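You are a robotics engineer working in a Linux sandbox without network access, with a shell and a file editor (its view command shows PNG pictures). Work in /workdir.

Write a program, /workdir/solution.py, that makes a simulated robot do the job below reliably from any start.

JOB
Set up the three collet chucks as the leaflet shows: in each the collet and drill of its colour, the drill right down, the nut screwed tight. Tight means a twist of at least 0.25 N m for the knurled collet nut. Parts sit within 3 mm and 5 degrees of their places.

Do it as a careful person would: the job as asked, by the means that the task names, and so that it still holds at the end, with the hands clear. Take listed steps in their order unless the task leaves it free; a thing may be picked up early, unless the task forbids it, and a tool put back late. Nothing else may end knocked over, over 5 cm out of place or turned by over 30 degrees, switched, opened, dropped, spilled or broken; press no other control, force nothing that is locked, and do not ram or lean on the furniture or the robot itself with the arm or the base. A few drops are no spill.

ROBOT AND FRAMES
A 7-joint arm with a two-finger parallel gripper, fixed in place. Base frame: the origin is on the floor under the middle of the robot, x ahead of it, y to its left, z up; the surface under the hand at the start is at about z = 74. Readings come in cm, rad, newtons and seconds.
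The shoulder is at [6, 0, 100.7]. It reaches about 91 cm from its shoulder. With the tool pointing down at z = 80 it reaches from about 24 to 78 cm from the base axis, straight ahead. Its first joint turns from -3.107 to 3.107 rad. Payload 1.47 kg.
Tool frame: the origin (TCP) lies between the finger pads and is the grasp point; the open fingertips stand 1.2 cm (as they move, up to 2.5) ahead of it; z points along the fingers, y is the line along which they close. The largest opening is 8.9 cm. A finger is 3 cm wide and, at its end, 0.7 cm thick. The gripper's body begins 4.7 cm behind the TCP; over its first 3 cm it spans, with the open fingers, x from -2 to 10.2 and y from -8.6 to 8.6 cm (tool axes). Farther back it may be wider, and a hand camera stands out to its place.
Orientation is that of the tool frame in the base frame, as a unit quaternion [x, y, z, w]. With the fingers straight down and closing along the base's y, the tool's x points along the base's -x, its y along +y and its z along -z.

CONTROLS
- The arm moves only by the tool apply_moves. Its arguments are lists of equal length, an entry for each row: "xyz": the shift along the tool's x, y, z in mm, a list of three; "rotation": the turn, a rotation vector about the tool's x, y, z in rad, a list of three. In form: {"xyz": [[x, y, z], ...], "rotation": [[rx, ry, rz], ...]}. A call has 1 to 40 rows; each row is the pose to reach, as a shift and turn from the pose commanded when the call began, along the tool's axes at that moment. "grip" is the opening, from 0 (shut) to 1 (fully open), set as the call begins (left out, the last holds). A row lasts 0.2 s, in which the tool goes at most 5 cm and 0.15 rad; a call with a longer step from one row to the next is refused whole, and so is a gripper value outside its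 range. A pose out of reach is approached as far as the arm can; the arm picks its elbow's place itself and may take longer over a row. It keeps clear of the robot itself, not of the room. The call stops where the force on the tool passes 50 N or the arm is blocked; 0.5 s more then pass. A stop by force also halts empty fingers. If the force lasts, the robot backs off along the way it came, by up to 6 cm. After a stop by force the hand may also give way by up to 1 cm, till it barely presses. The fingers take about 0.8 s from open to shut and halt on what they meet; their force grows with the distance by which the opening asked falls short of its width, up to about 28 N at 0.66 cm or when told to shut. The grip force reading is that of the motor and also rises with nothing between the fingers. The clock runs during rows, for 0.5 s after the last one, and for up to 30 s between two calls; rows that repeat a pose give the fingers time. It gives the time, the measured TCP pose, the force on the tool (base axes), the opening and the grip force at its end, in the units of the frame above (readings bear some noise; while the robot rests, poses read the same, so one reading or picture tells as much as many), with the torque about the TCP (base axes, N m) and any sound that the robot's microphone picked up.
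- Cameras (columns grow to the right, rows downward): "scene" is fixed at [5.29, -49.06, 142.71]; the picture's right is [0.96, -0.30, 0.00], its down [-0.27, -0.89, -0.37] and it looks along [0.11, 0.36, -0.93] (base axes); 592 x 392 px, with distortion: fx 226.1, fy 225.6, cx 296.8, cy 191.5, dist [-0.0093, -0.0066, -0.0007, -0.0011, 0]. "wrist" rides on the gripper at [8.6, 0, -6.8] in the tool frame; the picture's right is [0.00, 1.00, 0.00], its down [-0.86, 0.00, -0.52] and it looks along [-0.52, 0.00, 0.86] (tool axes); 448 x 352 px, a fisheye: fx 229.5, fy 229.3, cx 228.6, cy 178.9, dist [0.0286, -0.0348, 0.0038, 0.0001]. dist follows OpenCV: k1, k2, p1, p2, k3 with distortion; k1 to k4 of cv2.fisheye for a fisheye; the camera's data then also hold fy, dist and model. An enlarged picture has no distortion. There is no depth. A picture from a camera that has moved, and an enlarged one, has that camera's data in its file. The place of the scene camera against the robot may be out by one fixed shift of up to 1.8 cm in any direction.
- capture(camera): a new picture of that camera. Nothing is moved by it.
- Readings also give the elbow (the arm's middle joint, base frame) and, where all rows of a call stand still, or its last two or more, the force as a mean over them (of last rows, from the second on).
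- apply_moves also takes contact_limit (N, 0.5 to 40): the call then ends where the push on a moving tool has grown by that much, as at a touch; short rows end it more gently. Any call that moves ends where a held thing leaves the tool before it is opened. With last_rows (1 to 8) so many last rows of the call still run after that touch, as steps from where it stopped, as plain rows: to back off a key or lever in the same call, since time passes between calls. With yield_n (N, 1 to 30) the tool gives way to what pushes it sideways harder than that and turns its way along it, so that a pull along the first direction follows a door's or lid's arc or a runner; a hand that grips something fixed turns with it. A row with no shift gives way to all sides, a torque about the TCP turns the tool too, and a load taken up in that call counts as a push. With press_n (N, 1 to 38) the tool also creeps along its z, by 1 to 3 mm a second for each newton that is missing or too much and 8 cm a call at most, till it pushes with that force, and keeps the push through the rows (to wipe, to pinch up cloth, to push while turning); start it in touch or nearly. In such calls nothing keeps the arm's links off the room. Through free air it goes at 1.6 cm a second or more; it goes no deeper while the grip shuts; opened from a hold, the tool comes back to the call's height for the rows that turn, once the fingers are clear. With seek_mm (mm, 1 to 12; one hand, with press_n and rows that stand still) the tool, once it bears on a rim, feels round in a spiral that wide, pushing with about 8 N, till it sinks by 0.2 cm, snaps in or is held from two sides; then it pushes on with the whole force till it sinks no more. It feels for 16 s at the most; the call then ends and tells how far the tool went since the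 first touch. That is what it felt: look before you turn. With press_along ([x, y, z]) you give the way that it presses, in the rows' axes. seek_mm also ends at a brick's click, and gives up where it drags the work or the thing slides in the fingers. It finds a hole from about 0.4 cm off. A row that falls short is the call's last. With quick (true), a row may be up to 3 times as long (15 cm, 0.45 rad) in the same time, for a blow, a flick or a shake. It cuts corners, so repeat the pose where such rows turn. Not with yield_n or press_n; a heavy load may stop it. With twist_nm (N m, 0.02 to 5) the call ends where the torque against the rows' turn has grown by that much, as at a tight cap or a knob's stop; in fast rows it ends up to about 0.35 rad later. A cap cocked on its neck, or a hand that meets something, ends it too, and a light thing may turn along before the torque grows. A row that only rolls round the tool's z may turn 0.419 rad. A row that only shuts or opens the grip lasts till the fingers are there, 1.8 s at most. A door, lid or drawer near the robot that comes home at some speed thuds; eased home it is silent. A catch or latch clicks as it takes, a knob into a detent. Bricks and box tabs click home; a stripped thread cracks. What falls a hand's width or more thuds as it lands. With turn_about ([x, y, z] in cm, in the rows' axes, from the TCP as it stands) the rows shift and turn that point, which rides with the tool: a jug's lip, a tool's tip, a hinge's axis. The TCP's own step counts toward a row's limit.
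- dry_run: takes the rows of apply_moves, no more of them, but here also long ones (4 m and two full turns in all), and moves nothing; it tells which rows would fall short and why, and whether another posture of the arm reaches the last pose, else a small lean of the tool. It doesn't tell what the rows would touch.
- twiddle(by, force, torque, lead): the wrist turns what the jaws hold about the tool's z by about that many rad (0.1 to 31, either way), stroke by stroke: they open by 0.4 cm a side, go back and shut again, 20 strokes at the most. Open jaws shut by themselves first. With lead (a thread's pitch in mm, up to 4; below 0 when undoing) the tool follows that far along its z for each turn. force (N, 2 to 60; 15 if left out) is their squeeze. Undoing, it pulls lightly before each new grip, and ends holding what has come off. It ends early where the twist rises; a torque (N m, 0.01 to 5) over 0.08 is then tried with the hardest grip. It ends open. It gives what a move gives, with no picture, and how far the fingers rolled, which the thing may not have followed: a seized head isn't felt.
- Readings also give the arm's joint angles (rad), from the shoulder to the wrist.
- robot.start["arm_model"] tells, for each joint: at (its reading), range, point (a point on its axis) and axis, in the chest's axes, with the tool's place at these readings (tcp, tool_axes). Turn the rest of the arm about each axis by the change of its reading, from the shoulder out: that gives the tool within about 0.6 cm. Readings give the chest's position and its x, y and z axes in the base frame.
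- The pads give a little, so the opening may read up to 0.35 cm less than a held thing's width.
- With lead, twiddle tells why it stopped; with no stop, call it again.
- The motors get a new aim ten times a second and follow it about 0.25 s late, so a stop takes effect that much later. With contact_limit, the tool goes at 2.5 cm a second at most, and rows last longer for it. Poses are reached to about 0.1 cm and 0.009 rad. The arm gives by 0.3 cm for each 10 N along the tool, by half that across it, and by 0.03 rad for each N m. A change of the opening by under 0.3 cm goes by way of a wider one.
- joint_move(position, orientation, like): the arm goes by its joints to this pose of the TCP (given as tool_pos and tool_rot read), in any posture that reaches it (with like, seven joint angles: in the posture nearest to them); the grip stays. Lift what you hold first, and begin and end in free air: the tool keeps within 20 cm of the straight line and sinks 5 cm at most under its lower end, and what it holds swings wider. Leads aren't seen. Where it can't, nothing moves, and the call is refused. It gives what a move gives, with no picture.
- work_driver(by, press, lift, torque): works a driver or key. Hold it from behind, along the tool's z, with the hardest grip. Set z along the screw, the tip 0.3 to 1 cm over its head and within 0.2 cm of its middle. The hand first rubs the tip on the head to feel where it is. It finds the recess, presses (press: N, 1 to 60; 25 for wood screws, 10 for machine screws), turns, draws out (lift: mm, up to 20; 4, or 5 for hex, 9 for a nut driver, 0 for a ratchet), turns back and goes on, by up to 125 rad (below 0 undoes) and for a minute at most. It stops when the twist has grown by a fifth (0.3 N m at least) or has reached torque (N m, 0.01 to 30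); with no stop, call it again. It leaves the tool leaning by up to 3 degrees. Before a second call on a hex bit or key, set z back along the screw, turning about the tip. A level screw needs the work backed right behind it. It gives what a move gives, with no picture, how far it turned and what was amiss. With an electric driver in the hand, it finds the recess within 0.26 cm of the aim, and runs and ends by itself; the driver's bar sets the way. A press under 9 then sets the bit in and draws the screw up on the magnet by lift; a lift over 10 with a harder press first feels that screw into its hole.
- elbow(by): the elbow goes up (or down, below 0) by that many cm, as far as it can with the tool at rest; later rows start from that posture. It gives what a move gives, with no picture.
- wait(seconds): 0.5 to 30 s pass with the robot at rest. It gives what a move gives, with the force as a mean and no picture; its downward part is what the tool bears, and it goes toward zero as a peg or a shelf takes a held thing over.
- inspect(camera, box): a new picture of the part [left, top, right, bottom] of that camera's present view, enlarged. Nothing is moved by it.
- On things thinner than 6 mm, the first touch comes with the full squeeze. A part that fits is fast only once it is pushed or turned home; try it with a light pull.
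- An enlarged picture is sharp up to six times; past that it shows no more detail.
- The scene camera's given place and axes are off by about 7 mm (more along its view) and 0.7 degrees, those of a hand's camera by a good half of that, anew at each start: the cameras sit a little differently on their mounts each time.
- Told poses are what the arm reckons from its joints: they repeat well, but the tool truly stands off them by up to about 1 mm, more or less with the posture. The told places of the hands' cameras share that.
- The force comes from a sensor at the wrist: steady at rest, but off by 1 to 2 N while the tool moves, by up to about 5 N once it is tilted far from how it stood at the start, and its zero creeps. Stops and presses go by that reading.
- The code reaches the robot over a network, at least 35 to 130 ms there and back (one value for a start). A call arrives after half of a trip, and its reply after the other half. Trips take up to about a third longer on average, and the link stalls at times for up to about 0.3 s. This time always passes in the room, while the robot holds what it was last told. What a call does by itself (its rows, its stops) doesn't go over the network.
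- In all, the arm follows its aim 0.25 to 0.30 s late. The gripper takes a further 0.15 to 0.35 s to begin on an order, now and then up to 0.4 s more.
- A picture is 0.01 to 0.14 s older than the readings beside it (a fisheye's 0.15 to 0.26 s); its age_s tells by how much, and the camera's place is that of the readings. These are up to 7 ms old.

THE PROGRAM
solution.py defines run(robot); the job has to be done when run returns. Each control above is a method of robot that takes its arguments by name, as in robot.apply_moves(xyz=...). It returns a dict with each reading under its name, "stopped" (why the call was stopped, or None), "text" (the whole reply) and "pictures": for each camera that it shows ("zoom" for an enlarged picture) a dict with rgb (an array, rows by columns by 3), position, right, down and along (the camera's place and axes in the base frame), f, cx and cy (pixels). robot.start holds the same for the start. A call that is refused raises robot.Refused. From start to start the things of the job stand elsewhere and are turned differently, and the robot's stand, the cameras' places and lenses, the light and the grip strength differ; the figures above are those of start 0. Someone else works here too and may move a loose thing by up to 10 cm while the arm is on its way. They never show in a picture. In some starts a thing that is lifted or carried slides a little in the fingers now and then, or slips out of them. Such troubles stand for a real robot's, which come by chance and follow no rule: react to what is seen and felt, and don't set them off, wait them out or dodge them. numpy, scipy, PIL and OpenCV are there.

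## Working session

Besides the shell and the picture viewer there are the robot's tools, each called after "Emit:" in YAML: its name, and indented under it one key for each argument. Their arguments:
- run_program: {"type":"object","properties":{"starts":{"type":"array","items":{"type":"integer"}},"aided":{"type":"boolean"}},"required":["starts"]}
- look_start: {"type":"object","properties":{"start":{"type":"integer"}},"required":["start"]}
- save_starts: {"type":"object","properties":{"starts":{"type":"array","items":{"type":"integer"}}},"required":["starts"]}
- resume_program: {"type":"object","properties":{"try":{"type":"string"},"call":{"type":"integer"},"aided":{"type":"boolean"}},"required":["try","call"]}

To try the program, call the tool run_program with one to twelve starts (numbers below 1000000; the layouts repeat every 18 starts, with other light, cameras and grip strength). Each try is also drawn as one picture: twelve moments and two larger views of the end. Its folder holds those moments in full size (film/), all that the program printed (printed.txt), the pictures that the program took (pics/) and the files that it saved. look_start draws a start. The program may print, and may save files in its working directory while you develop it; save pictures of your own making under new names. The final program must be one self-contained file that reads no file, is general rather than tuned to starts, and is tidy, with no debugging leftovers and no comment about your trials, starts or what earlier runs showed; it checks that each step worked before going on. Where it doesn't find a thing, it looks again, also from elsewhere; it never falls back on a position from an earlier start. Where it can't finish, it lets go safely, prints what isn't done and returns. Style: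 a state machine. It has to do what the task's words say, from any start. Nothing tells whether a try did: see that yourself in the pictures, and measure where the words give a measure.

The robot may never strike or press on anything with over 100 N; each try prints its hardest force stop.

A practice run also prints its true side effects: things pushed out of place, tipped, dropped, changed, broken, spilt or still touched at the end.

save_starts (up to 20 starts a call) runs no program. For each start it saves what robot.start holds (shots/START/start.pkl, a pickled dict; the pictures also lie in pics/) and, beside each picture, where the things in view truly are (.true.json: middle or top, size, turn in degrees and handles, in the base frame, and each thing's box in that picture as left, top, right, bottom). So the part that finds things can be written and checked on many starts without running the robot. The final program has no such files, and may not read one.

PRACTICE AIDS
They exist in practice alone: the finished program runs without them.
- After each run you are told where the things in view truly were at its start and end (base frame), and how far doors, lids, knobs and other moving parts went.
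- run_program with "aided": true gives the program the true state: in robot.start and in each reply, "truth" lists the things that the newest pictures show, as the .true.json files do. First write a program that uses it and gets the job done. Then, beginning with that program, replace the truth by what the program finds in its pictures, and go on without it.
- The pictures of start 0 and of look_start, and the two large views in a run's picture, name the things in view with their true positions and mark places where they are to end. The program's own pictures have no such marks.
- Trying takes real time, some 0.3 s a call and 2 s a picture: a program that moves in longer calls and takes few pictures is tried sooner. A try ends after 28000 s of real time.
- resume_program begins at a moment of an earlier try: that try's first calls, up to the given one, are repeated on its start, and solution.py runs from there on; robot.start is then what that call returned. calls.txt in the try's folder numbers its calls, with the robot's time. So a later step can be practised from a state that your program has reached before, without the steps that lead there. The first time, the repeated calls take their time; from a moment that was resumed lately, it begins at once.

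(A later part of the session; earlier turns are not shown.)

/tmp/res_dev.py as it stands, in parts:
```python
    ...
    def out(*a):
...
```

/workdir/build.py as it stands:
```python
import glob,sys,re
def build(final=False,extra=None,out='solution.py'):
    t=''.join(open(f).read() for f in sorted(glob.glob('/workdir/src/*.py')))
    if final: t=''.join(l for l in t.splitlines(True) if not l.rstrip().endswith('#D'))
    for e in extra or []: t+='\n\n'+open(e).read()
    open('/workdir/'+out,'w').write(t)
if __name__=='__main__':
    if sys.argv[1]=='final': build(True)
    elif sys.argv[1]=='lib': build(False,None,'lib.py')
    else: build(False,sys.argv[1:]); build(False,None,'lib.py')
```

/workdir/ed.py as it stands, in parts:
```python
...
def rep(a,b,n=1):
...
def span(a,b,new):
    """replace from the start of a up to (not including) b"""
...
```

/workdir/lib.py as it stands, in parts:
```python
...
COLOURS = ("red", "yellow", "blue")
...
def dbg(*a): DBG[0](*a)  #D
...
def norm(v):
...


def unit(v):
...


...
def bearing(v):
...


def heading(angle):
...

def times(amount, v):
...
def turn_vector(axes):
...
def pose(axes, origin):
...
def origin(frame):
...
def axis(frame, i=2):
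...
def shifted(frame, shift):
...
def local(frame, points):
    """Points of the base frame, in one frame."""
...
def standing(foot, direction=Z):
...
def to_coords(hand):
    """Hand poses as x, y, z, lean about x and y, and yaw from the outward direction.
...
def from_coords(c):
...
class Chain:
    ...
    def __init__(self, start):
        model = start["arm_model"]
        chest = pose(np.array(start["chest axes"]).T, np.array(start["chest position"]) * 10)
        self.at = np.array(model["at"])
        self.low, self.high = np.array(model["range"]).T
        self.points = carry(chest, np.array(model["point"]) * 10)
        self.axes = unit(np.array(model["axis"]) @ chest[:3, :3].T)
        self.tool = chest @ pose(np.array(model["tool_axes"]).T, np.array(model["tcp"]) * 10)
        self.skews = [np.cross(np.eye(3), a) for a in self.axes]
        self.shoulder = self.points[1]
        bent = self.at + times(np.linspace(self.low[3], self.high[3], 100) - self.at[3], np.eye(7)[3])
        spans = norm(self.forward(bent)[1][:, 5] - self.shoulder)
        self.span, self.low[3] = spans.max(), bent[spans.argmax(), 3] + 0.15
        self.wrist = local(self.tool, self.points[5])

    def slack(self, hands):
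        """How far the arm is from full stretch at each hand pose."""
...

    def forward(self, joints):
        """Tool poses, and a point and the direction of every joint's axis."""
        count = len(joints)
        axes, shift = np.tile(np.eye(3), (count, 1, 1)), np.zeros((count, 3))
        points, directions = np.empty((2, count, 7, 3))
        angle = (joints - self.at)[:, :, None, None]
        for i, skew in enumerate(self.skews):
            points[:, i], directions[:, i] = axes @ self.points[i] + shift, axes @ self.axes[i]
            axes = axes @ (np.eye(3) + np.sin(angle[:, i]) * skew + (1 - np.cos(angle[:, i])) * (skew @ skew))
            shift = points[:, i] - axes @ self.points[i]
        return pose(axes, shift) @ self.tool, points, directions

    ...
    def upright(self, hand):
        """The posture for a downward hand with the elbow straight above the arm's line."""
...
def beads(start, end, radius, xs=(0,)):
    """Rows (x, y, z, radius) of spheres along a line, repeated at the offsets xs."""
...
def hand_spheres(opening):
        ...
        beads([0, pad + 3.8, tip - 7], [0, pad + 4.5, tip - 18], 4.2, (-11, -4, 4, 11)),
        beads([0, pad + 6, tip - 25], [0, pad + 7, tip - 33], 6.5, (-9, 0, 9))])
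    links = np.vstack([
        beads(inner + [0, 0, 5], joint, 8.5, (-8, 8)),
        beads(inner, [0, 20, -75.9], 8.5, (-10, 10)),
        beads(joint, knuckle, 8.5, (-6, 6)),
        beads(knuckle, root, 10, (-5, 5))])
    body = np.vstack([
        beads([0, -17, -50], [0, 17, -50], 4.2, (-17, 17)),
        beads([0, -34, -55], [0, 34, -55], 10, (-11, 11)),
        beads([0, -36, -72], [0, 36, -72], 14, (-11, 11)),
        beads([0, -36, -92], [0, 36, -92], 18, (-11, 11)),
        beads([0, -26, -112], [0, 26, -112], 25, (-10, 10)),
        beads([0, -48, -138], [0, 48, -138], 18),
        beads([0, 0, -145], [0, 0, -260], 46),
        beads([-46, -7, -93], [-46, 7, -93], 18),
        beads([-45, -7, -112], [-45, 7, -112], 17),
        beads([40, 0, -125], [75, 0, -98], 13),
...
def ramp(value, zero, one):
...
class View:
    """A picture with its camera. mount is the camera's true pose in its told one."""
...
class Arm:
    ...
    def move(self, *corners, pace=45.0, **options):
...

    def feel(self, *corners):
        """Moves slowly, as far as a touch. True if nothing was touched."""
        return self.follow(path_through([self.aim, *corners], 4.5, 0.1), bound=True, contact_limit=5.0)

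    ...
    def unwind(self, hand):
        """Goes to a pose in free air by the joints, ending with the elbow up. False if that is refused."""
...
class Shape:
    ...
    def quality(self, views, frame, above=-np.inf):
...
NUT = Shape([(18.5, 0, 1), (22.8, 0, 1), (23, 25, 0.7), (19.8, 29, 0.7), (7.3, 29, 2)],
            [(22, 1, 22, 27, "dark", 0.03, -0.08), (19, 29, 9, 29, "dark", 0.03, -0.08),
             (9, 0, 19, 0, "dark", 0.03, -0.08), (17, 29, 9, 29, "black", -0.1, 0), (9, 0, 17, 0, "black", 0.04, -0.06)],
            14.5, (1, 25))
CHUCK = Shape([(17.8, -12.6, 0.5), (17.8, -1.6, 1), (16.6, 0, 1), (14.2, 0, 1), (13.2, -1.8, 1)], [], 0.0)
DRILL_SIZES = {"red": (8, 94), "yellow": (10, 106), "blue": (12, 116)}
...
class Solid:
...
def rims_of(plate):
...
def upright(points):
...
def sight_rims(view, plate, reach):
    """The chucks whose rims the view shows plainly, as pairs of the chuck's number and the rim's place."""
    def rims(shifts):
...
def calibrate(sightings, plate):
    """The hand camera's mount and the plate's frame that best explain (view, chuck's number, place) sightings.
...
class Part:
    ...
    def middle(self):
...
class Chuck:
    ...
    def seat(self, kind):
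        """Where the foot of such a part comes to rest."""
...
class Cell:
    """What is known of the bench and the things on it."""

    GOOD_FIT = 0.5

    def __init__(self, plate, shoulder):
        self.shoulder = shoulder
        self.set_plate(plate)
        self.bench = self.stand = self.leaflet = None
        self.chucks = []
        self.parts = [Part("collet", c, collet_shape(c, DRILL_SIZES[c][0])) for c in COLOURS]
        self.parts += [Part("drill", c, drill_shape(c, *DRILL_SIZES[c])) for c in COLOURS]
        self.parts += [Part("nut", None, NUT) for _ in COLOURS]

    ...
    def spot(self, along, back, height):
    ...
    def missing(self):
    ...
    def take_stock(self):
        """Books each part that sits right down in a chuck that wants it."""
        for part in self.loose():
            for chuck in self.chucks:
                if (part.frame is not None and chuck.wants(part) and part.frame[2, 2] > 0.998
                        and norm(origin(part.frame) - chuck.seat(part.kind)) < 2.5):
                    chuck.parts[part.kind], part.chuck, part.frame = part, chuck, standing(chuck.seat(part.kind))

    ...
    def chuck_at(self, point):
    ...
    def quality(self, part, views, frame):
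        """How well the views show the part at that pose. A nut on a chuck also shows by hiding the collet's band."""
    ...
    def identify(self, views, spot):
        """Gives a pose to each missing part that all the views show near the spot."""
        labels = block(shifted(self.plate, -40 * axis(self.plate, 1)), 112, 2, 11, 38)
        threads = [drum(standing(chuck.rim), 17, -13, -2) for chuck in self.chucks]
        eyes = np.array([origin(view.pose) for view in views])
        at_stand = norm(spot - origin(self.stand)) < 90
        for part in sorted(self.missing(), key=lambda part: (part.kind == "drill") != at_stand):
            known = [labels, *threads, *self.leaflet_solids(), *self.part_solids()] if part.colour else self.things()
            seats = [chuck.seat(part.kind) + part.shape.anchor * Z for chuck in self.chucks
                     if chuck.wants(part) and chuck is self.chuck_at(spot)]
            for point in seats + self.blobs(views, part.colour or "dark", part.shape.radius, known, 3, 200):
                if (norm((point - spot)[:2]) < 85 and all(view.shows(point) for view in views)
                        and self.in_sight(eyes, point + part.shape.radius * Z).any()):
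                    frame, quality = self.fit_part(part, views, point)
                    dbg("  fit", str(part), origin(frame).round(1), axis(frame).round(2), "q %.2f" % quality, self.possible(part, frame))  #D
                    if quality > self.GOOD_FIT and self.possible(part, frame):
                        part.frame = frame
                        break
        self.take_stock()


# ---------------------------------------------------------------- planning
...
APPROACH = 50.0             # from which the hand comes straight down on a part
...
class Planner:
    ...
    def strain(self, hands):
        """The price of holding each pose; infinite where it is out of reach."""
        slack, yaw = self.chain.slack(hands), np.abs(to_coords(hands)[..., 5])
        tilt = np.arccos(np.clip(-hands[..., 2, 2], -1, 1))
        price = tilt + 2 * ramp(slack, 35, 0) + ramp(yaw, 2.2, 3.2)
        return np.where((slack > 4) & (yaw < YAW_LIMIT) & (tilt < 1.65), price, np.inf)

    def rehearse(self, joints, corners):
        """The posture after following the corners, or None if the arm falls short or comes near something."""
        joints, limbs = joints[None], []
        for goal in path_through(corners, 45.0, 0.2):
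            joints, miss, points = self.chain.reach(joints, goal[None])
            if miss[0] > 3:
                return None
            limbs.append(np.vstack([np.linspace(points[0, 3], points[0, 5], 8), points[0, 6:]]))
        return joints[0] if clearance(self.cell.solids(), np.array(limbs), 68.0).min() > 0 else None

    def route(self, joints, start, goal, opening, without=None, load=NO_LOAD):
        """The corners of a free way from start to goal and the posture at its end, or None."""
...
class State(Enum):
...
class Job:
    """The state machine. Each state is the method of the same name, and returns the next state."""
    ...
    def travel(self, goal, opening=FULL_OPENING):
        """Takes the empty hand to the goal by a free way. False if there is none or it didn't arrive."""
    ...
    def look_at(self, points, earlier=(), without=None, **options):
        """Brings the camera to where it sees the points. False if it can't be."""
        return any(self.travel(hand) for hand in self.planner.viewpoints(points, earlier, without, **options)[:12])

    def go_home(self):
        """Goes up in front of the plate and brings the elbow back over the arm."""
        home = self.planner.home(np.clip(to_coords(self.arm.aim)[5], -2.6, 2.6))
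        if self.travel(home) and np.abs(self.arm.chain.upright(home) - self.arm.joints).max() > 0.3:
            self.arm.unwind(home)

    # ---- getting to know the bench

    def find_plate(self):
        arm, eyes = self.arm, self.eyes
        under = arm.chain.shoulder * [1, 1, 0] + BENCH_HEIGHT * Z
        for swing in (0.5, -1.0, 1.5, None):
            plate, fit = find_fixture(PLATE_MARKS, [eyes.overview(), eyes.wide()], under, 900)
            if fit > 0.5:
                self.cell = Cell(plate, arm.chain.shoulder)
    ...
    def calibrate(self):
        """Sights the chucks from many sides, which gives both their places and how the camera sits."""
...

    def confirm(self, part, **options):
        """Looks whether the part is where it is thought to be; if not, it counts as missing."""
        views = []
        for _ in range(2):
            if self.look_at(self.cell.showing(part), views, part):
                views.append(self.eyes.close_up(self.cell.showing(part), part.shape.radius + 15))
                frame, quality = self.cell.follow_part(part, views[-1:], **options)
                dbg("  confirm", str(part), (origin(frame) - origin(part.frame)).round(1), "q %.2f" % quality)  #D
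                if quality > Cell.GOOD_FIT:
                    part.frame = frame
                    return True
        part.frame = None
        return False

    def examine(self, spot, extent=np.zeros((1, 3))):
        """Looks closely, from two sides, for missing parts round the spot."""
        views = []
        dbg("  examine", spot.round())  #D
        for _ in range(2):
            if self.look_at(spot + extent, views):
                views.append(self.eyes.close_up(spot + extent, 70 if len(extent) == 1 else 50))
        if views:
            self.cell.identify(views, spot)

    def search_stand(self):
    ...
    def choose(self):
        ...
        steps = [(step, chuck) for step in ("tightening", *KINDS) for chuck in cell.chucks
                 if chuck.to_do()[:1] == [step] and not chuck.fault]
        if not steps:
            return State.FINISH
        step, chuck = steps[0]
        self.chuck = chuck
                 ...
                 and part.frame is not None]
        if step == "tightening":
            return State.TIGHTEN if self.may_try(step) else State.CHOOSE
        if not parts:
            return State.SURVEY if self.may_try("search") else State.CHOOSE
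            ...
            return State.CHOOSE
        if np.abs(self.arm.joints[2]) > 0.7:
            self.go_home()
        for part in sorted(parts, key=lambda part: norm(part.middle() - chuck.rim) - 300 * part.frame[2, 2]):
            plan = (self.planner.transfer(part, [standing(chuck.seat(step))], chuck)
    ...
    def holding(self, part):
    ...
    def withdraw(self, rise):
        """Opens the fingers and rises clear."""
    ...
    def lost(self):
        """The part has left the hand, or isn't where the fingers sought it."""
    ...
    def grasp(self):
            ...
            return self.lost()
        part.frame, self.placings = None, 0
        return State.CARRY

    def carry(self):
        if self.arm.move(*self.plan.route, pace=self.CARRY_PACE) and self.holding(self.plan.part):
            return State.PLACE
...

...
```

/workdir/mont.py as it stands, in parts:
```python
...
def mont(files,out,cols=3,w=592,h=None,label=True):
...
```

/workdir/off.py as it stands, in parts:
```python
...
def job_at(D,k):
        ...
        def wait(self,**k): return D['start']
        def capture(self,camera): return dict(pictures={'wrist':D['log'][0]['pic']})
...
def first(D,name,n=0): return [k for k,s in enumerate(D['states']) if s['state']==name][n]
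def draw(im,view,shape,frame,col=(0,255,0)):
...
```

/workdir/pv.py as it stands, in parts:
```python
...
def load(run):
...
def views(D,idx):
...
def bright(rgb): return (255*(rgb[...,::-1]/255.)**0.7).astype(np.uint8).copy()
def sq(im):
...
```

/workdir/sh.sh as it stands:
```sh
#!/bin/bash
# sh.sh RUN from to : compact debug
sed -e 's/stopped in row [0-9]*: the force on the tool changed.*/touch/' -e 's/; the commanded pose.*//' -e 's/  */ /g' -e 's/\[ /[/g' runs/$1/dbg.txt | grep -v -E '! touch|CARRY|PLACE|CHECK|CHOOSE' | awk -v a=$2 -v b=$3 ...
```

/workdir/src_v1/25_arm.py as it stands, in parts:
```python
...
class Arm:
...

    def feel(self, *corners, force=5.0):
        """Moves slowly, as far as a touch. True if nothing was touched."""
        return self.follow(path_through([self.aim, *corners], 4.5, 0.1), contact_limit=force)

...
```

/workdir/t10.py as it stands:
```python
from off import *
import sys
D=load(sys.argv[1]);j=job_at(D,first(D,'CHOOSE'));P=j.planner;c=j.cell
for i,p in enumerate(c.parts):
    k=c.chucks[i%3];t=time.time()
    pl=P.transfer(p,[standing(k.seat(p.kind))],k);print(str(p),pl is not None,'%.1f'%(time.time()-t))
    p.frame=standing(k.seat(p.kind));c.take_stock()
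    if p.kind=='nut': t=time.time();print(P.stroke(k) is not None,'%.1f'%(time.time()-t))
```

```bash
cd /workdir && cat > t18.py <<'E'
from off import *
import re,sys,glob
for r in sorted(glob.glob('runs/'+sys.argv[1])):
    import pickle
    D=pickle.load(open(r+'/log.pkl','rb'));rims=rims_of(D['states'][-1]['plate']);cur=None;out=[]
    for l in open(r+'/dbg.txt'):
        A=[np.array(a.split(),float) for a in re.findall(r'\[([-0-9. e]*)\]',l)]
        if ' stroke ' in l:
            h=from_coords(A[0]);i=norm(rims-origin(h)).argmin();tip=rims[i]+Z*(DRILL_SIZES[COLOURS[i]][1]-24)
            cur=dict(n=COLOURS[i],tip=local(h,tip)[[0,2]].round(1),tilt=round(np.arcsin(h[2,0]),2),gap=l.split()[-1],steps=l.split()[3],f=[],z=[],xy=[],tw=0,t=0);out.append(cur)
        elif 'turned back' in l: cur['f'].append(A[0][2]);cur['z'].append(A[1][2]);cur['xy'].append(norm(A[1][:2]))
        elif 'turned' in l: cur['t']=l.split()[3];cur['tw']=A[1]
    for c in out: print(r[5:],c['n'],c['tip'],c['tilt'],c['gap'],c['steps'],'fz',np.round(c['f'][::3]+c['f'][-1:]).astype(int),'z %.1f xy %.1f'%(c['z'][-1],max(c['xy'])),c['t'],c['tw'])
E
python3 t18.py '024*' | sed -e 's/  */ /g'; grep " cal " runs/024*/dbg.txt; python3 - <<'E'
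from off import *
D=load('024_start9');j=job_at(D,first(D,'GRASP',-1));c=j.cell;ims=[];k=c.chucks[2]
for v in views(D,[60,61,70]):
    im=bright(v.rgb);draw(im,v,NUT,standing(k.seat('nut')));draw(im,v,k.parts['drill'].shape,k.parts['drill'].frame,(0,0,255));ims.append(sq(im));print(to_coords(v.hand))
D=load('024_start4')
for v in views(D,[20,21,29]): ims.append(sq(bright(v.rgb)))
mont(ims,'pics/m.png',3,480)
E
./sh.sh 024_start4 0 106 130
```

```text
024_start0 red [ 35.2 -43.5] 0.44 8.8 22 fz [0 0 0 0] z 0.0 xy 0.9 19.2 [0. 0.39]
024_start0 yellow [ 32.9 -54.4] 0.33 3.3 12 fz [ 3 7 9 13 16] z 4.4 xy 1.6 12.4 [0. 0.11 0.11 0.1 0.13 0.13 0.12 0.14 0.14 0.13 0.14 0.14 0.14 0.13 0.07]
024_start0 yellow [-33. -54.3] -0.33 3.8 12 fz [0 0 0 0 0 0 0] z 0.6 xy 1.4 19.8 [0. 0.32 0.08 0.43]
024_start0 blue [ 44.5 -63.5] 0.44 7.9 11 fz [0 0 0 0 0 0 0] z -0.2 xy 0.8 19.3 [0. 0.48]
024_start16 red [ 35.3 -43.5] 0.44 8.8 24 fz [0 0 0 0] z 0.4 xy 0.8 19.2 [0. 0.45]
024_start16 yellow [ 31.3 -50.8] 0.33 3.8 16 fz [0 0 0 3 4] z 1.9 xy 1.3 19.2 [0. 0.36]
024_start16 blue [ 44.6 -63.4] 0.44 8.1 17 fz [0 0 0 0 0] z 0.4 xy 1.0 19.2 [0. 0.38]
024_start3 red [ 35.3 -43.5] 0.44 8.8 24 fz [0 0 0 0] z 0.6 xy 1.3 19.1 [0. 0.38]
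024_start3 yellow [ 31.2 -50.8] 0.33 3.8 16 fz [0 2 3 6 6 6] z 2.7 xy 1.6 19.4 [0. 0.26 0.37]
024_start3 blue [ 44.6 -63.4] 0.44 8.1 17 fz [0 0 0 0 0] z 0.4 xy 1.2 19.2 [0. 0.55]
024_start4 yellow [ 40.3 -54.4] 0.44 8.8 24 fz [1 1 1 0] z -0.1 xy 0.8 19.4 [0. 0.2 0.38]
024_start4 blue [ 44.5 -63.5] 0.44 7.9 14 fz [1 0 0 0 0 0] z -0.4 xy 1.3 19.6 [0. 0.19 0.17 0.3 0.43]
024_start5 red [ 35.2 -43.5] 0.44 8.8 24 fz [0 0 0 0] z 0.3 xy 0.9 19.3 [0. 0.38]
024_start5 yellow [ 31.5 -50.7] 0.33 3.8 16 fz [0 0 3 4 7 7] z 2.7 xy 1.2 19.5 [0. 0.33 0.35 0.23 0.33 0.58]
024_start5 blue [ 44.5 -63.5] 0.44 7.9 14 fz [0 0 0 0 0 0] z 2.0 xy 1.2 20.9 [ 0. 0.31 0.16 0.02 0.06 0.35 -0.08 0.14 0.21 0.34 0.25 0.19 0.04 0.35]
024_start9 red [ 35.3 -43.4] 0.44 8.8 24 fz [0 0 0 0] z 0.4 xy 1.0 19.1 [0. 0.5]
024_start9 yellow [ 31.3 -50.8] 0.33 3.8 16 fz [ 2 3 6 9 13 13] z 3.6 xy 1.5 19.1 [0. 0.1 0.23 0.36]
runs/024_start0/dbg.txt:  36.9 p11 cal 18 0.16 [ 332.9 -600.7  740.1] [ 0.1 -3.7  2.6]
runs/024_start16/dbg.txt:  46.2 p15 cal 29 0.24 [ 609.4 -189.9  740.6] [1.1 3.7 1.6]
runs/024_start3/dbg.txt:  52.9 p15 cal 29 0.23 [ 610.  -190.2  740.4] [ 0.4 -2.6  1.3]
runs/024_start4/dbg.txt:  53.1 p15 cal 29 0.24 [ 297.1 -566.   740.9] [-1.2 -3.5  1.8]
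runs/024_start5/dbg.txt:  44.4 p15 cal 29 0.23 [ 296.6 -565.6  740.5] [0.4 2.6 3. ]
runs/024_start9/dbg.txt:  50.0 p15 cal 30 0.56 [ 610.3 -191.   739.4] [ 0.1 -2.6 -4.8]
[ 516.7  -169.6  1016.2    -0.23    0.1     1.45]
[ 591.2  -267.4   905.1    -0.04   -0.52    0.35]
[ 496.6  -183.    988.7     0.      0.      1.75]
 1.1 p0 FIND_PLATE 
 6.0 p2 MAP 
 13.5 p5 leaflet [494. -682. 740.] -2.16 0.89
 13.5 p5 stand [21. -762. 740.] -2.63 0.60
 13.5 p5 CALIBRATE 
 53.1 p15 cal 29 0.24 [297.1 -566. 740.9] [-1.2 -3.5 1.8]
 53.1 p15 leaflet [491. -675. 741.] -2.15 0.90
 53.1 p15 stand [26. -755. 741.] 0.51 0.60
 53.1 p15 SURVEY 
 53.1 p15 examine [26. -755. 806.]
 66.9 p17 fit red drill [-24.1 -792.5 746.9] [-0. 0. 1.] q 0.73 True
 66.9 p17 fit yellow drill [70.2 -736.6 746.9] [-0. 0.01 1. ] q 0.68 True
 66.9 p17 fit blue drill [23.5 -764.8 747. ] [-0.01 0.01 1. ] q 0.71 True
 81.8 p21 examine [296. -387. 768.]
 87.6 p23 fit red collet [297.9 -388.4 739.9] [-0.02 -0. 1. ] q 0.88 True
 87.6 p23 fit nut [377.3 -336.2 770.5] [-0.36 -0.79 0.49] q 0.51 True
 87.6 p23 examine [593. -261. 744.]
 98.9 p25 fit nut [590.9 -266.6 740.9] [-0. -0. 1.] q 0.87 True
 98.9 p25 examine [537. -421. 744.]
```

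View /workdir/pics/m.png

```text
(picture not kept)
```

```bash
cd /workdir && cat > t19.py <<'E'
from off import *
import sys
D=load(sys.argv[1]);s=D['states'][first(D,'CALIBRATE')];e=D['states'][first(D,'SURVEY')]
plate=s['plate'];M=np.eye(4);S=[];reach=15;ims=[];V=[]
print(origin(plate),bearing(axis(plate,0)))
for i in range(s['npic'],e['npic']):
    l=D['log'][i];v=View(l['pic'],l['hand'],l['w'],M,D['tone']);V.append(v)
    new=sight_rims(v,plate,reach);S+=[(v,*x) for x in new]
    print(i,[(n,(p-rims_of(plate)[n]).round(1).tolist(),round(float(CHUCK.quality([v],standing(p))),2)) for n,p in new])
    im=bright(v.rgb)
    for n,p in new: draw(im,v,CHUCK,standing(p))
    ims.append(sq(im))
    if len(S)>=6: M,plate,miss=calibrate(S,plate);reach=9;print('   ',origin(M),turn_vector(M[:3,:3])*1000,origin(plate),round(miss,2))
mont(ims[:10],'pics/m.png',5,300)
E
python3 t19.py 024_start9; grep " cal " runs/019_start9/dbg.txt
```

```text
[ 613.86 -193.15  740.  ] -1.5703446350223607
6 [(0, [1.5, 1.4, -2.2], 0.77), (1, [1.5, 1.7, -1.9], 0.79), (2, [1.5, 2.0, -1.6], 0.81)]
7 [(0, [-0.6, 5.7, -3.4], 0.77), (1, [-0.7, 6.0, -4.3], 0.76), (2, [-0.5, 6.1, -4.0], 0.81)]
    [ 0.08 -4.65 -1.23] [-1.25  2.35 -0.22] [ 611.24 -191.41  736.18] 0.06
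8 [(0, [-0.8, 1.3, -0.2], 0.67), (1, [-1.1, 1.2, 0.3], 0.79), (2, [-1.2, 1.5, 0.4], 0.87)]
    [-0.22 -4.8  -3.19] [-2.15  2.57 16.87] [ 610.24 -191.1   737.93] 0.11
9 [(0, [-1.8, 0.7, -0.3], 0.7), (1, [-1.5, 0.5, 0.3], 0.88), (2, [-1.4, 0.8, 0.3], 0.87)]
    [ 0.81 -5.17 -4.57] [-3.04 -1.19  8.56] [ 609.65 -191.52  738.61] 0.29
10 [(0, [1.4, -0.4, 0.8], 0.83), (1, [1.4, -0.2, 1.2], 0.8), (2, [1.2, -0.1, 0.8], 0.82)]
    [ 0.   -5.63 -4.76] [-6.66  2.08  7.06] [ 610.02 -191.41  738.77] 0.29
11 [(0, [0.8, 1.4, 1.5], 0.83), (1, [0.9, 1.6, 1.4], 0.79), (2, [1.0, 1.9, 1.4], 0.81)]
    [ 0.71 -4.48 -4.76] [-3.4   0.6   3.37] [ 610.07 -191.    739.11] 0.61
12 [(0, [1.1, -1.1, 0.6], 0.88), (1, [0.9, -0.8, 0.8], 0.74), (2, [0.7, -1.2, 0.7], 0.74)]
    [-0.48 -4.35 -4.88] [-2.31  6.01 -2.13] [ 610.29 -191.22  739.17] 0.47
13 [(0, [0.4, 1.4, 0.3], 0.87), (1, [0.5, 1.8, 1.0], 0.71), (2, [0.4, 1.5, 0.9], 0.77)]
    [-0.43 -3.52 -4.88] [ 0.57  6.1  -3.72] [ 610.32 -191.02  739.21] 0.49
14 [(0, [-0.3, 0.4, -0.3], 0.77), (1, [-0.5, 0.5, 0.1], 0.84), (2, [-0.6, 0.6, 0.7], 0.83)]
    [-0.16 -3.33 -4.99] [ 0.87  4.72 -1.74] [ 610.25 -190.95  739.34] 0.53
15 [(0, [0.4, -0.1, 2.1], 0.91), (1, [0.4, 0.1, 2.4], 0.87), (2, [0.4, 0.2, 2.4], 0.86)]
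    [ 0.14 -2.58 -4.84] [ 4.6   3.15 -1.42] [ 610.35 -190.99  739.4 ] 0.56
  52.4 p15 cal 30 0.59 [ 610.4 -190.9  739.4] [-0.2 -2.6 -4.8]
```

```bash
cd /workdir && ./sh.sh 024_start9 100 690 110 | grep -E "confirm|down|pregr"; cat > t20.py <<'E'
from off import *
import sys
D=load(sys.argv[1]);s=D['states'][first(D,'CALIBRATE')];e=D['states'][first(D,'SURVEY')];plate=e['plate']
for i in list(range(s['npic'],e['npic'])):
    v=views(D,[i])[0];new=sight_rims(v,plate,6)
    r=[(v.pose[:3,:3]@((unit(local(v.pose,p))-unit(local(v.pose,rims_of(plate)[n])))*norm(local(v.pose,p)))) for n,p in new]
    print(i,to_coords(v.hand),'base',np.mean(r,0),'cam',np.mean(r,0)@(v.hand[:3,:3]),round(norm(origin(v.pose)-rims_of(plate)[1])),D['log'][i]['pic'].get('age_s'))
for s in D['states']:
    if s['state'] in('CHOOSE',): print(round(s['t']),s['joints'])
E
python3 t20.py 024_start9 | head -24
```

```text
 136.8 p34 pregrasp [0.8 -0.7 0.5] q 0.91
 149.9 p35 down [-0.1 0.5 -0.7] [1.1 1.8 2.3] 25.4
 156.3 p36 confirm red collet [0.8 0.5 0.3] q 0.88
 160.7 p37 pregrasp [-0.6 0.1 0.2] q 0.92
 175.6 p38 down [0.2 0.6 -0.4] [-0.2 0.6 0. ] 25.4
 180.8 p39 confirm yellow collet [-0.2 0.3 0.2] q 0.93
 185.1 p40 pregrasp [0.8 -0.8 0.4] q 0.89
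 198.7 p41 down [-0.3 0.3 0.5] [-0.3 0.7 -0.1] 25.4
 204.0 p42 confirm blue collet [-0.1 -0.1 0.4] q 0.92
 211.0 p43 pregrasp [-1.6 0.4 0. ] q 0.76
 229.3 p44 down [-0. 0.8 -0.2] [0.1 1. 0.2] 8.2
 234.7 p45 confirm red drill [-1. 0.1 -1.2] q 0.75
 238.9 p46 pregrasp [-1.4 -0.2 -0.1] q 0.82
 253.7 p47 down [-0.6 0.3 -1.1] [-1.2 1. 3.1] 10.1
 259.6 p48 confirm yellow drill [0.1 -0.5 -1.4] q 0.81
 264.5 p49 pregrasp [-0.7 -0.3 0.2] q 0.78
 280.3 p50 down [-0.2 -0.2 -0.5] [0.1 -0.4 -0.1] 12.1
 285.6 p51 confirm blue drill [-0.5 -0.7 -1.7] q 0.78
 293.3 p52 pregrasp [-1.6 0.2 -0.2] q 0.93
 311.4 p53 down [-0.7 1.1 -0.7] [-1.5 1.6 -1.8] 45.2
 316.6 p54 confirm nut [-0.4 0.5 -0.5] q 1.08
 450.6 p55 pregrasp [-1. 0.8 0. ] q 0.88
 470.4 p56 down [0.9 2. 1.1] [2.1 -1.7 -4.2] 45.2
 477.5 p57 confirm nut [1.2 -0. -0.3] q 1.01
 657.9 p58 pregrasp [-1.1 1.4 0. ] q 0.88
 679.6 p59 down [-0. 2.2 -0.8] [-0.8 1.9 -2.4] 45.2
 687.8 p60 confirm nut [-3.7 0.4 -0.1] q 1.02
6 [ 614.8 -192.8  970.1    0.    -0.    -2.7] base [-0.21 -0.36 -0.07] cam [ 0.26 -0.33  0.07] 224 0.196
7 [650.4  -87.4  921.4   -0.47   0.17  -1.77] base [0.86 0.01 0.  ] cam [-0.25 -0.8  -0.14] 203 0.182
8 [ 612.3  -184.9   912.     -0.      0.     -1.58] base [-0.47  0.16 -0.03] cam [-0.01  0.5   0.03] 171 0.197
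9 [ 607.1  -179.9   979.5     0.39    0.11   -1.01] base [-0.5  -0.04  0.02] cam [-0.1   0.49  0.01] 201 0.183
10 [ 606.7 -189.8 1033.1    0.     0.    -0. ] base [ 0.3  -0.52 -0.11] cam [0.45 0.41 0.11] 282 0.171
11 [ 530.7  -167.1   928.5    -0.15   -0.47   -0.  ] base [0.08 1.23 0.04] cam [-0.24 -1.2  -0.17] 203 0.183
12 [ 601.7  -198.    980.9    -0.25    0.31    1.01] base [ 0.13 -0.6   0.21] cam [-0.35  0.54 -0.09] 202 0.195
13 [ 608.8  -197.    915.8     0.     -0.      1.58] base [ 0.24  0.4  -0.18] cam [0.46 0.1  0.18] 174 0.174
14 [ 580.   -298.2   920.9     0.48   -0.14    1.77] base [-0.38  0.29  0.06] cam [ 0.18 -0.44  0.04] 203 0.176
15 [ 609.8 -189.8 1053.1   -0.     0.     2.7] base [ 0.38 -0.16  0.18] cam [-0.39  0.13 -0.18] 303 0.185
127 [-0.11  0.69  0.84  1.33 -0.51  1.34 -1.37]
156 [-0.06  0.26  0.15  1.6  -0.3   1.32 -1.4 ]
181 [-0.39  0.43  0.07  1.65 -0.04  1.07 -1.61]
204 [-0.47  0.53  0.02  1.49 -0.01  1.11 -1.76]
235 [-0.14  0.29 -0.46  1.45  0.26  1.64  0.54]
260 [ 0.01  0.42 -0.44  1.51  0.18  1.26  0.59]
286 [-0.38  0.53 -0.57  1.11  0.41  1.79  0.52]
317 [ 0.21  0.35 -0.48  1.68  0.17  1.15  0.73]
445 [-0.23  0.09 -0.01  2.23  0.35  0.43 -0.63]
478 [-0.58  0.77  0.95  1.03 -0.78  1.75 -0.88]
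652 [-0.73  0.21  0.47  1.99 -0.38  0.72  0.76]
688 [ 0.12  0.78 -0.83  0.98 -2.85 -1.55  1.47]
716 [ 0.09  0.74 -0.81  1.27 -2.61 -1.35  1.57]
772 [ 0.05  0.66 -0.83  1.25 -2.67 -1.42  1.02]
```

```bash
cd /workdir && cat > /tmp/e.py <<'E'
import sys; sys.path.insert(0,'/workdir')
from ed import *
rep('''        beads([0, -17, -50], [0, 17, -50], 4.2, (-17, 17)),
''','''        beads([0, -17, -50], [0, 17, -50], 4.2, (-17, 17, 23)),
        beads([22, -14, -58], [22, 14, -58], 8),
''')
rep('''        self.wrist = local(self.tool, self.points[5])
''','''        self.wrist = local(self.tool, self.points[5])
        self.upper_arm = norm(np.cross(self.points[3] - self.shoulder, self.axes[3]))
''')
rep('''    def forward(self, joints):''','''    def bend(self, hands):
        """The angle between the forearm and the hand at each pose, with the elbow up."""
        wrist = origin(hands) + self.wrist[2] * axis(hands) - self.shoulder
        forearm, apart = self.span - self.upper_arm, norm(wrist)
        dip = np.arccos(np.clip((apart ** 2 + forearm ** 2 - self.upper_arm ** 2) / (2 * apart * forearm), -1, 1))
        rise = np.arcsin(wrist[..., 2] / apart) - dip
        along = times(np.cos(rise), heading(bearing(wrist))) + times(np.sin(rise), Z)
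        return np.arccos(np.clip((along * axis(hands)).sum(-1), -1, 1))

    def forward(self, joints):''')
rep('''        price = tilt + 2 * ramp(slack, 35, 0) + ramp(yaw, 2.2, 3.2)
''','''        price = tilt + 2 * ramp(slack, 35, 0) + ramp(yaw, 2.2, 3.2) + 4 * ramp(self.chain.bend(hands), 0.75, 0.25)
''')
rep('''        """The posture after following the corners, or None if the arm falls short or comes near something."""
        joints, limbs = joints[None], []
''','''        """The posture after following the corners.

        None if the arm falls short, comes near something, or straightens its wrist, which might then flip over."""
        joints, limbs, straightest = joints[None], [], 0.22 if joints[5] > 0.25 else -np.pi
''')
rep('if miss[0] > 3:','if miss[0] > 3 or joints[0, 5] < straightest:')
span('    def go_home(self):','    # ---- getting to know','''    def go_home(self):
        """Goes up in front of the plate and brings the elbow back over the arm."""
        arm = self.arm
        home = self.planner.home(np.clip(to_coords(arm.aim)[5], -2.6, 2.6))
        if self.travel(home) or self.travel(pose(arm.aim[:3, :3], origin(home))):
            if np.abs(arm.chain.upright(home) - arm.joints).max() > 0.3:
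                arm.unwind(home)

    def untwist(self):
        """The told poses are truest in postures like those of the calibration."""
        if abs(self.arm.joints[2]) > 0.8 or abs(self.arm.joints[4]) > 1.6:
            self.go_home()

''')
rep('''        if np.abs(self.arm.joints[2]) > 0.7:
            self.go_home()
''','')
rep('''        if step == "tightening":
            return''','''        self.untwist()
        if step == "tightening":
            return''')
rep('''False if it can't be."""
        return any(''','''False if it can't be."""
        self.untwist()
        return any(''')
rep('''                        and norm(origin(part.frame) - chuck.seat(part.kind)) < 2.5):''','''                        and norm((origin(part.frame) - chuck.seat(part.kind)) * [0.4, 0.4, 1]) < 2.8):''')
rep('''        """Books each part that sits right down in a chuck that wants it."""''','''        """Books each part that sits right down in a chuck that wants it; that far down, it can't be off centre."""''')
rep('''        """Gives a pose to each missing part that all the views show near the spot."""
''','''        """Gives a pose to each missing part that all the views show near the spot. Returns the doubtful ones."""
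        doubtful = []
''')
rep('''                        part.frame = frame
                        break
        self.take_stock()
''','''                        part.frame = frame
                        doubtful += [part] * (quality < self.SURE_FIT[part.kind])
                        break
        return doubtful
''')
rep('''    GOOD_FIT = 0.5
''','''    GOOD_FIT = 0.5
    SURE_FIT = {"collet": 0.7, "drill": 0.6, "nut": 0.75}
''')
rep('''        if views:
            self.cell.identify(views, spot)
''','''        for part in self.cell.identify(views, spot) if views else ():
            self.confirm(part, views)
        self.cell.take_stock()
''')
rep('''    def confirm(self, part, **options):
        """Looks whether the part is where it is thought to be; if not, it counts as missing."""
        views = []
''','''    def confirm(self, part, earlier=(), **options):
        """Looks whether the part is where it is thought to be; if not, it counts as missing."""
        views = list(earlier)
''')
rep('''        part.frame, self.placings = None, 0
''','''        chuck = self.cell.chuck_at(origin(part.frame))
        if chuck and not arm.feel(shifted(arm.aim, 12 * Z), force=12.0) and self.holding(part):
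            return self.held_fast(chuck, pick)
        part.frame, self.placings = None, 0
''')
rep('''    def carry(self):
        if self.arm.move(*self.plan.route, pace=self.CARRY_PACE) and''','''    def held_fast(self, chuck, pick):
        """A part that doesn't come up on a light pull is in its seat after all."""
        self.arm.move(pick, bound=True)
        self.withdraw(APPROACH)
        self.plan.part.frame = standing(chuck.seat(self.plan.part.kind))
        self.cell.take_stock()
        return State.CHOOSE

    def carry(self):
        if self.arm.move(*self.plan.route, pace=self.CARRY_PACE) and''')
rep('''    def feel(self, *corners):''','''    def feel(self, *corners, force=5.0):''')
rep('contact_limit=5.0)','contact_limit=force)')
E
python3 /tmp/e.py && python3 build.py dev.py && for s in 9 0; do python3 t10.py 024_start$s | cut -c1-150 | tail -12; done; python3 - <<'E'
from off import *
D=load('024_start9')
for k,s in enumerate(D['states']):
    if s['state']=='CHOOSE' and s['t']<700:
        j=job_at(D,k);a=j.arm;P=j.planner;h=P.home(np.clip(to_coords(a.aim)[5],-2.6,2.6))
        print(round(s['t']),a.joints[5],a.chain.bend(a.aim).round(2),P.route(a.joints,a.aim,h,88) is not None,P.route(a.joints,a.aim,pose(a.aim[:3,:3],origin(h)),88) is not None)
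print(a.chain.low,a.chain.high,a.chain.span,a.chain.upper_arm,a.chain.wrist)
E
```

```text
  plan False 14 0 2.7 grip [ 0.  0. 33.] pick [-0.   -0.    1.78] place [0.   0.   1.75] 5
nut True 1.1
  stroke 24 0 2.9 [ 601.19 -103.72  851.33   -0.32   -0.3     2.48] [0.04 0.44 0.09] gap 8.8
True 1.1
  plan False 14 0 4.2 grip [ 9.  0. 32.] pick [-0.44 -0.29  2.01] place [-0.52 -0.    1.86] 6
nut True 0.7
  stroke 13 0 4.8 [ 602.34 -180.28  855.58   -0.26   -0.2     2.5 ] [-0.26  0.2   1.2 ] gap 3.8
True 0.9
  plan False 14 0 3.7 grip [-6.  0. 31.] pick [ 0.54 -0.57  0.53] place [ 0.2  -0.76  0.68] 5
nut True 0.3
  stroke 13 1 3.8 [ 609.74 -282.41  849.83    0.55   -0.03    1.95] [ 0.12 -0.54  0.64] gap 8.8
True 0.8
  plan False 14 0 3.6 grip [ 4.  0. 36.] pick [-0.22 -0.12 -0.11] place [-0.23 -0.13 -0.09] 3
nut True 0.9
  stroke 21 0 3.4 [ 388.76 -547.14  866.36   -0.34   -0.28    0.07] [-0.07  0.43 -2.03] gap 6.8
True 1.3
  plan False 14 0 4.1 grip [ 9.  0. 32.] pick [-0.5   0.16  1.75] place [-0.37  0.37  1.84] 6
nut True 1.2
  stroke 12 0 5.0 [ 335.04 -587.45  856.23   -0.33    0.05    2.46] [-0.07  0.32  1.26] gap 3.8
True 0.9
  plan False 14 0 4.5 grip [-4.  0. 32.] pick [-0.78  0.18 -1.03] place [-0.39 -0.68  0.65] 6
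nut True 1.1
  stroke 11 0 4.5 [ 267.9  -657.75  852.57    0.12   -0.54    1.4 ] [-0.43 -0.35  0.29] gap 6.4
True 0.8
127 1.337 1.87 True True
156 1.319 1.66 True True
181 1.068 1.46 True True
204 1.11 1.57 True True
235 1.644 1.96 True True
260 1.258 1.67 True True
286 1.794 2.21 True True
317 1.154 1.52 True True
445 0.426 0.78 True True
478 1.754 2.04 True True
652 0.724 1.06 True True
688 -1.546 1.59 False False
[-3.05 -2.02 -3.05  0.55 -3.05 -1.66 -3.05] [3.05 2.06 3.05 3.16 3.05 3.11 3.05] 648.8061152516711 297.70539109982195 [  69.64   30.54 -246.81]
```

```bash
cd /workdir && cat > /tmp/e.py <<'E'
import sys; sys.path.insert(0,'/workdir')
from ed import *
rep('''        self.upper_arm = norm(np.cross(self.points[3] - self.shoulder, self.axes[3]))
''','''        self.upper_arm = norm(np.cross(self.points[3] - self.shoulder, self.axes[3]))
        typical = np.array([[0, 0.3, 0, 1.9, 0, 0.7, 0]])
        self.straight = self.bend(self.forward(typical)[0][0]) - typical[0, 5]
''')
rep('''with the elbow up."""
        wrist =''','''with the elbow up.

        The links are cranked, so the wrist's axes are in line at the angle self.straight."""
        wrist =''')
rep('''        price = tilt + 2 * ramp(slack, 35, 0) + ramp(yaw, 2.2, 3.2) + 4 * ramp(self.chain.bend(hands), 0.75, 0.25)
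''','''        bend = self.chain.bend(hands) - self.chain.straight
        price = tilt + 2 * ramp(slack, 35, 0) + ramp(yaw, 2.2, 3.2) + 4 * ramp(bend, 0.6, 0.2)
''')
rep('''joints, limbs, straightest = joints[None], [], 0.22 if joints[5] > 0.25 else -np.pi
''','''straightest = min(0.3, joints[5] - 0.05) if joints[5] > 0 else -np.pi
        joints, limbs = joints[None], []
''')
rep('''        if self.travel(home) or self.travel(pose(arm.aim[:3, :3], origin(home))):
            if np.abs(arm.chain.upright(home) - arm.joints).max() > 0.3:
                arm.unwind(home)
''','''        if self.travel(home) and np.abs(arm.chain.upright(home) - arm.joints).max() > 0.3:
            arm.unwind(home)
''')
E
python3 /tmp/e.py && python3 build.py dev.py && for s in 9 0 5 3; do python3 t10.py 024_start$s | cut -c1-150 | tail -8 | grep -v True; done; ./sh.sh 024_start0 140 152 150;  ./sh.sh 024_start3 130 146 150; grep -c -E "GRASP" runs/024_start5/dbg.txt
```

```text
  plan False 14 0 4.2 grip [ 9.  0. 32.] pick [-0.44 -0.29  2.01] place [-0.52 -0.    1.86] 6
  stroke 11 0 5.1 [ 604.63 -178.9   855.58   -0.3    -0.14    2.3 ] [-0.26  0.2   1.2 ] gap 3.8
  plan False 14 0 4.0 grip [-6.  0. 31.] pick [ 0.67 -0.41  0.79] place [ 0.39 -0.68  0.94] 6
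  stroke 12 0 4.0 [ 611.65 -281.7   851.33    0.44    0.04   -1.06] [ 0.19 -0.4  -2.26] gap 8.5
  plan False 14 0 4.1 grip [ 9.  0. 32.] pick [-0.5   0.16  1.75] place [-0.37  0.37  1.84] 6
  stroke 12 0 5.0 [ 335.04 -587.45  856.23   -0.33    0.05    2.46] [-0.07  0.32  1.26] gap 3.8
  plan False 14 0 4.6 grip [-4.  0. 32.] pick [-0.78  0.18 -1.03] place [-0.2  -0.76  0.91] 6
  stroke 10 0 5.1 [ 265.43 -659.07  851.98    0.12   -0.42   -1.68] [-0.29 -0.33 -2.69] gap 8.5
  plan False 14 0 4.5 grip [ 9.  0. 32.] pick [-0.51  0.11  1.95] place [-0.37  0.37  1.86] 6
  stroke 12 0 4.9 [ 300.04 -552.62  856.64   -0.32    0.08    2.39] [-0.04  0.33  1.18] gap 3.5
  plan False 14 0 3.8 grip [-6.  0. 31.] pick [ 0.32 -0.72  0.95] place [-0.2  -0.76  0.94] 6
  stroke 11 0 4.5 [ 230.73 -627.57  852.39    0.24   -0.37   -1.35] [-0.22 -0.38 -2.46] gap 8.5
  plan False 14 0 4.1 grip [ 9.  0. 32.] pick [-0.46 -0.26  1.99] place [-0.52 -0.    1.86] 6
  stroke 11 0 5.1 [ 604.28 -178.15  856.62   -0.3    -0.14    2.3 ] [-0.26  0.2   1.2 ] gap 3.8
  plan False 14 0 3.6 grip [-6.  0. 31.] pick [ 0.74 -0.26  1.01] place [ 0.39 -0.68  0.94] 6
  stroke 12 0 4.0 [ 611.24 -280.95  852.37    0.44    0.04   -1.06] [ 0.19 -0.4  -2.26] gap 8.5
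 144.5 p34 inhand [-0.7 -0.6 -0.5] [0.033 -0.001 0.001] q 0.78
 146.8 p34 down [0.1 0.9 16.6] [0.1 0.4 -1.6] 26.0
 149.9 p34 ! stopped in row 2: it sank and bears again, or is held from two sides
 149.9 p34 sought [0.1 0.3 -1.1] [0.2 0.1 0.4] 26.0
 131.9 p33 inhand [0.6 -0.2 0.4] [-0.007 -0.001 0. ] q 0.89
 134.3 p33 down [0.1 0.6 17.9] [-0.2 0.2 -1.3] 25.2
 143.8 p33 ! stopped in row 2: it sank and bears again, or is held from two sides
 143.8 p33 sought [-0.4 0.3 -0.3] [-0.1 0.4 0.1] 25.2
14
```

```bash
cd /workdir && cat > drop.py <<'E'
# practice-only: lets parts go on purpose, to exercise the recovery
_carry=Job.carry;_seen={};_rng=[None]
def _tight(self):
    self.chuck.tight=True;return State.CHOOSE
def _c(self):
    arm,plan,c=self.arm,self.plan,self.cell
    if _rng[0] is None: _rng[0]=np.random.default_rng(int(abs(origin(self.eyes.mount)).sum()*1e4))
    rng=_rng[0];key=(plan.part.kind,plan.chuck and plan.chuck.colour)
    if key in _seen or not plan.chuck or len(plan.route)<3: return _carry(self)
    _seen[key]=1;R=plan.route
    d=rng.uniform(30,85);start=shifted(R[-1],unit(origin(R[-2]-R[-1]))*d)
    if not arm.move(*R[:-2],shifted(R[-2],0*Z),start,pace=32) or not self.holding(plan.part): return self.lost()
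    arm.move(R[-1],pace=32,opening=arm.opening+4.5)
    self.robot.wait(seconds=4)
    T=self.robot.capture(camera='scene')['truth']
    name={'collet':'%s-banded collet','drill':'%s-banded drill','nut':'knurled collet nut%.0s'}[plan.part.kind]%plan.part.colour
    known=[p.middle() for p in c.parts if p.frame is not None]
    dbg('  DROP',str(plan.part),key[1],round(d),[(local(c.plate,np.array(t['centre'])*10).round().tolist(),t.get('tilt')) for t in T if t['name']==name and all(norm(np.array(t['centre'])*10-k)>6 for k in known)])
    return self.lost()
Job.carry=_c;Job.tighten=_tight;Job.ATTEMPTS['search']=0;Job.ATTEMPTS['planning']=1
E
python3 build.py dev.py drop.py
```

```text
(no output)
```

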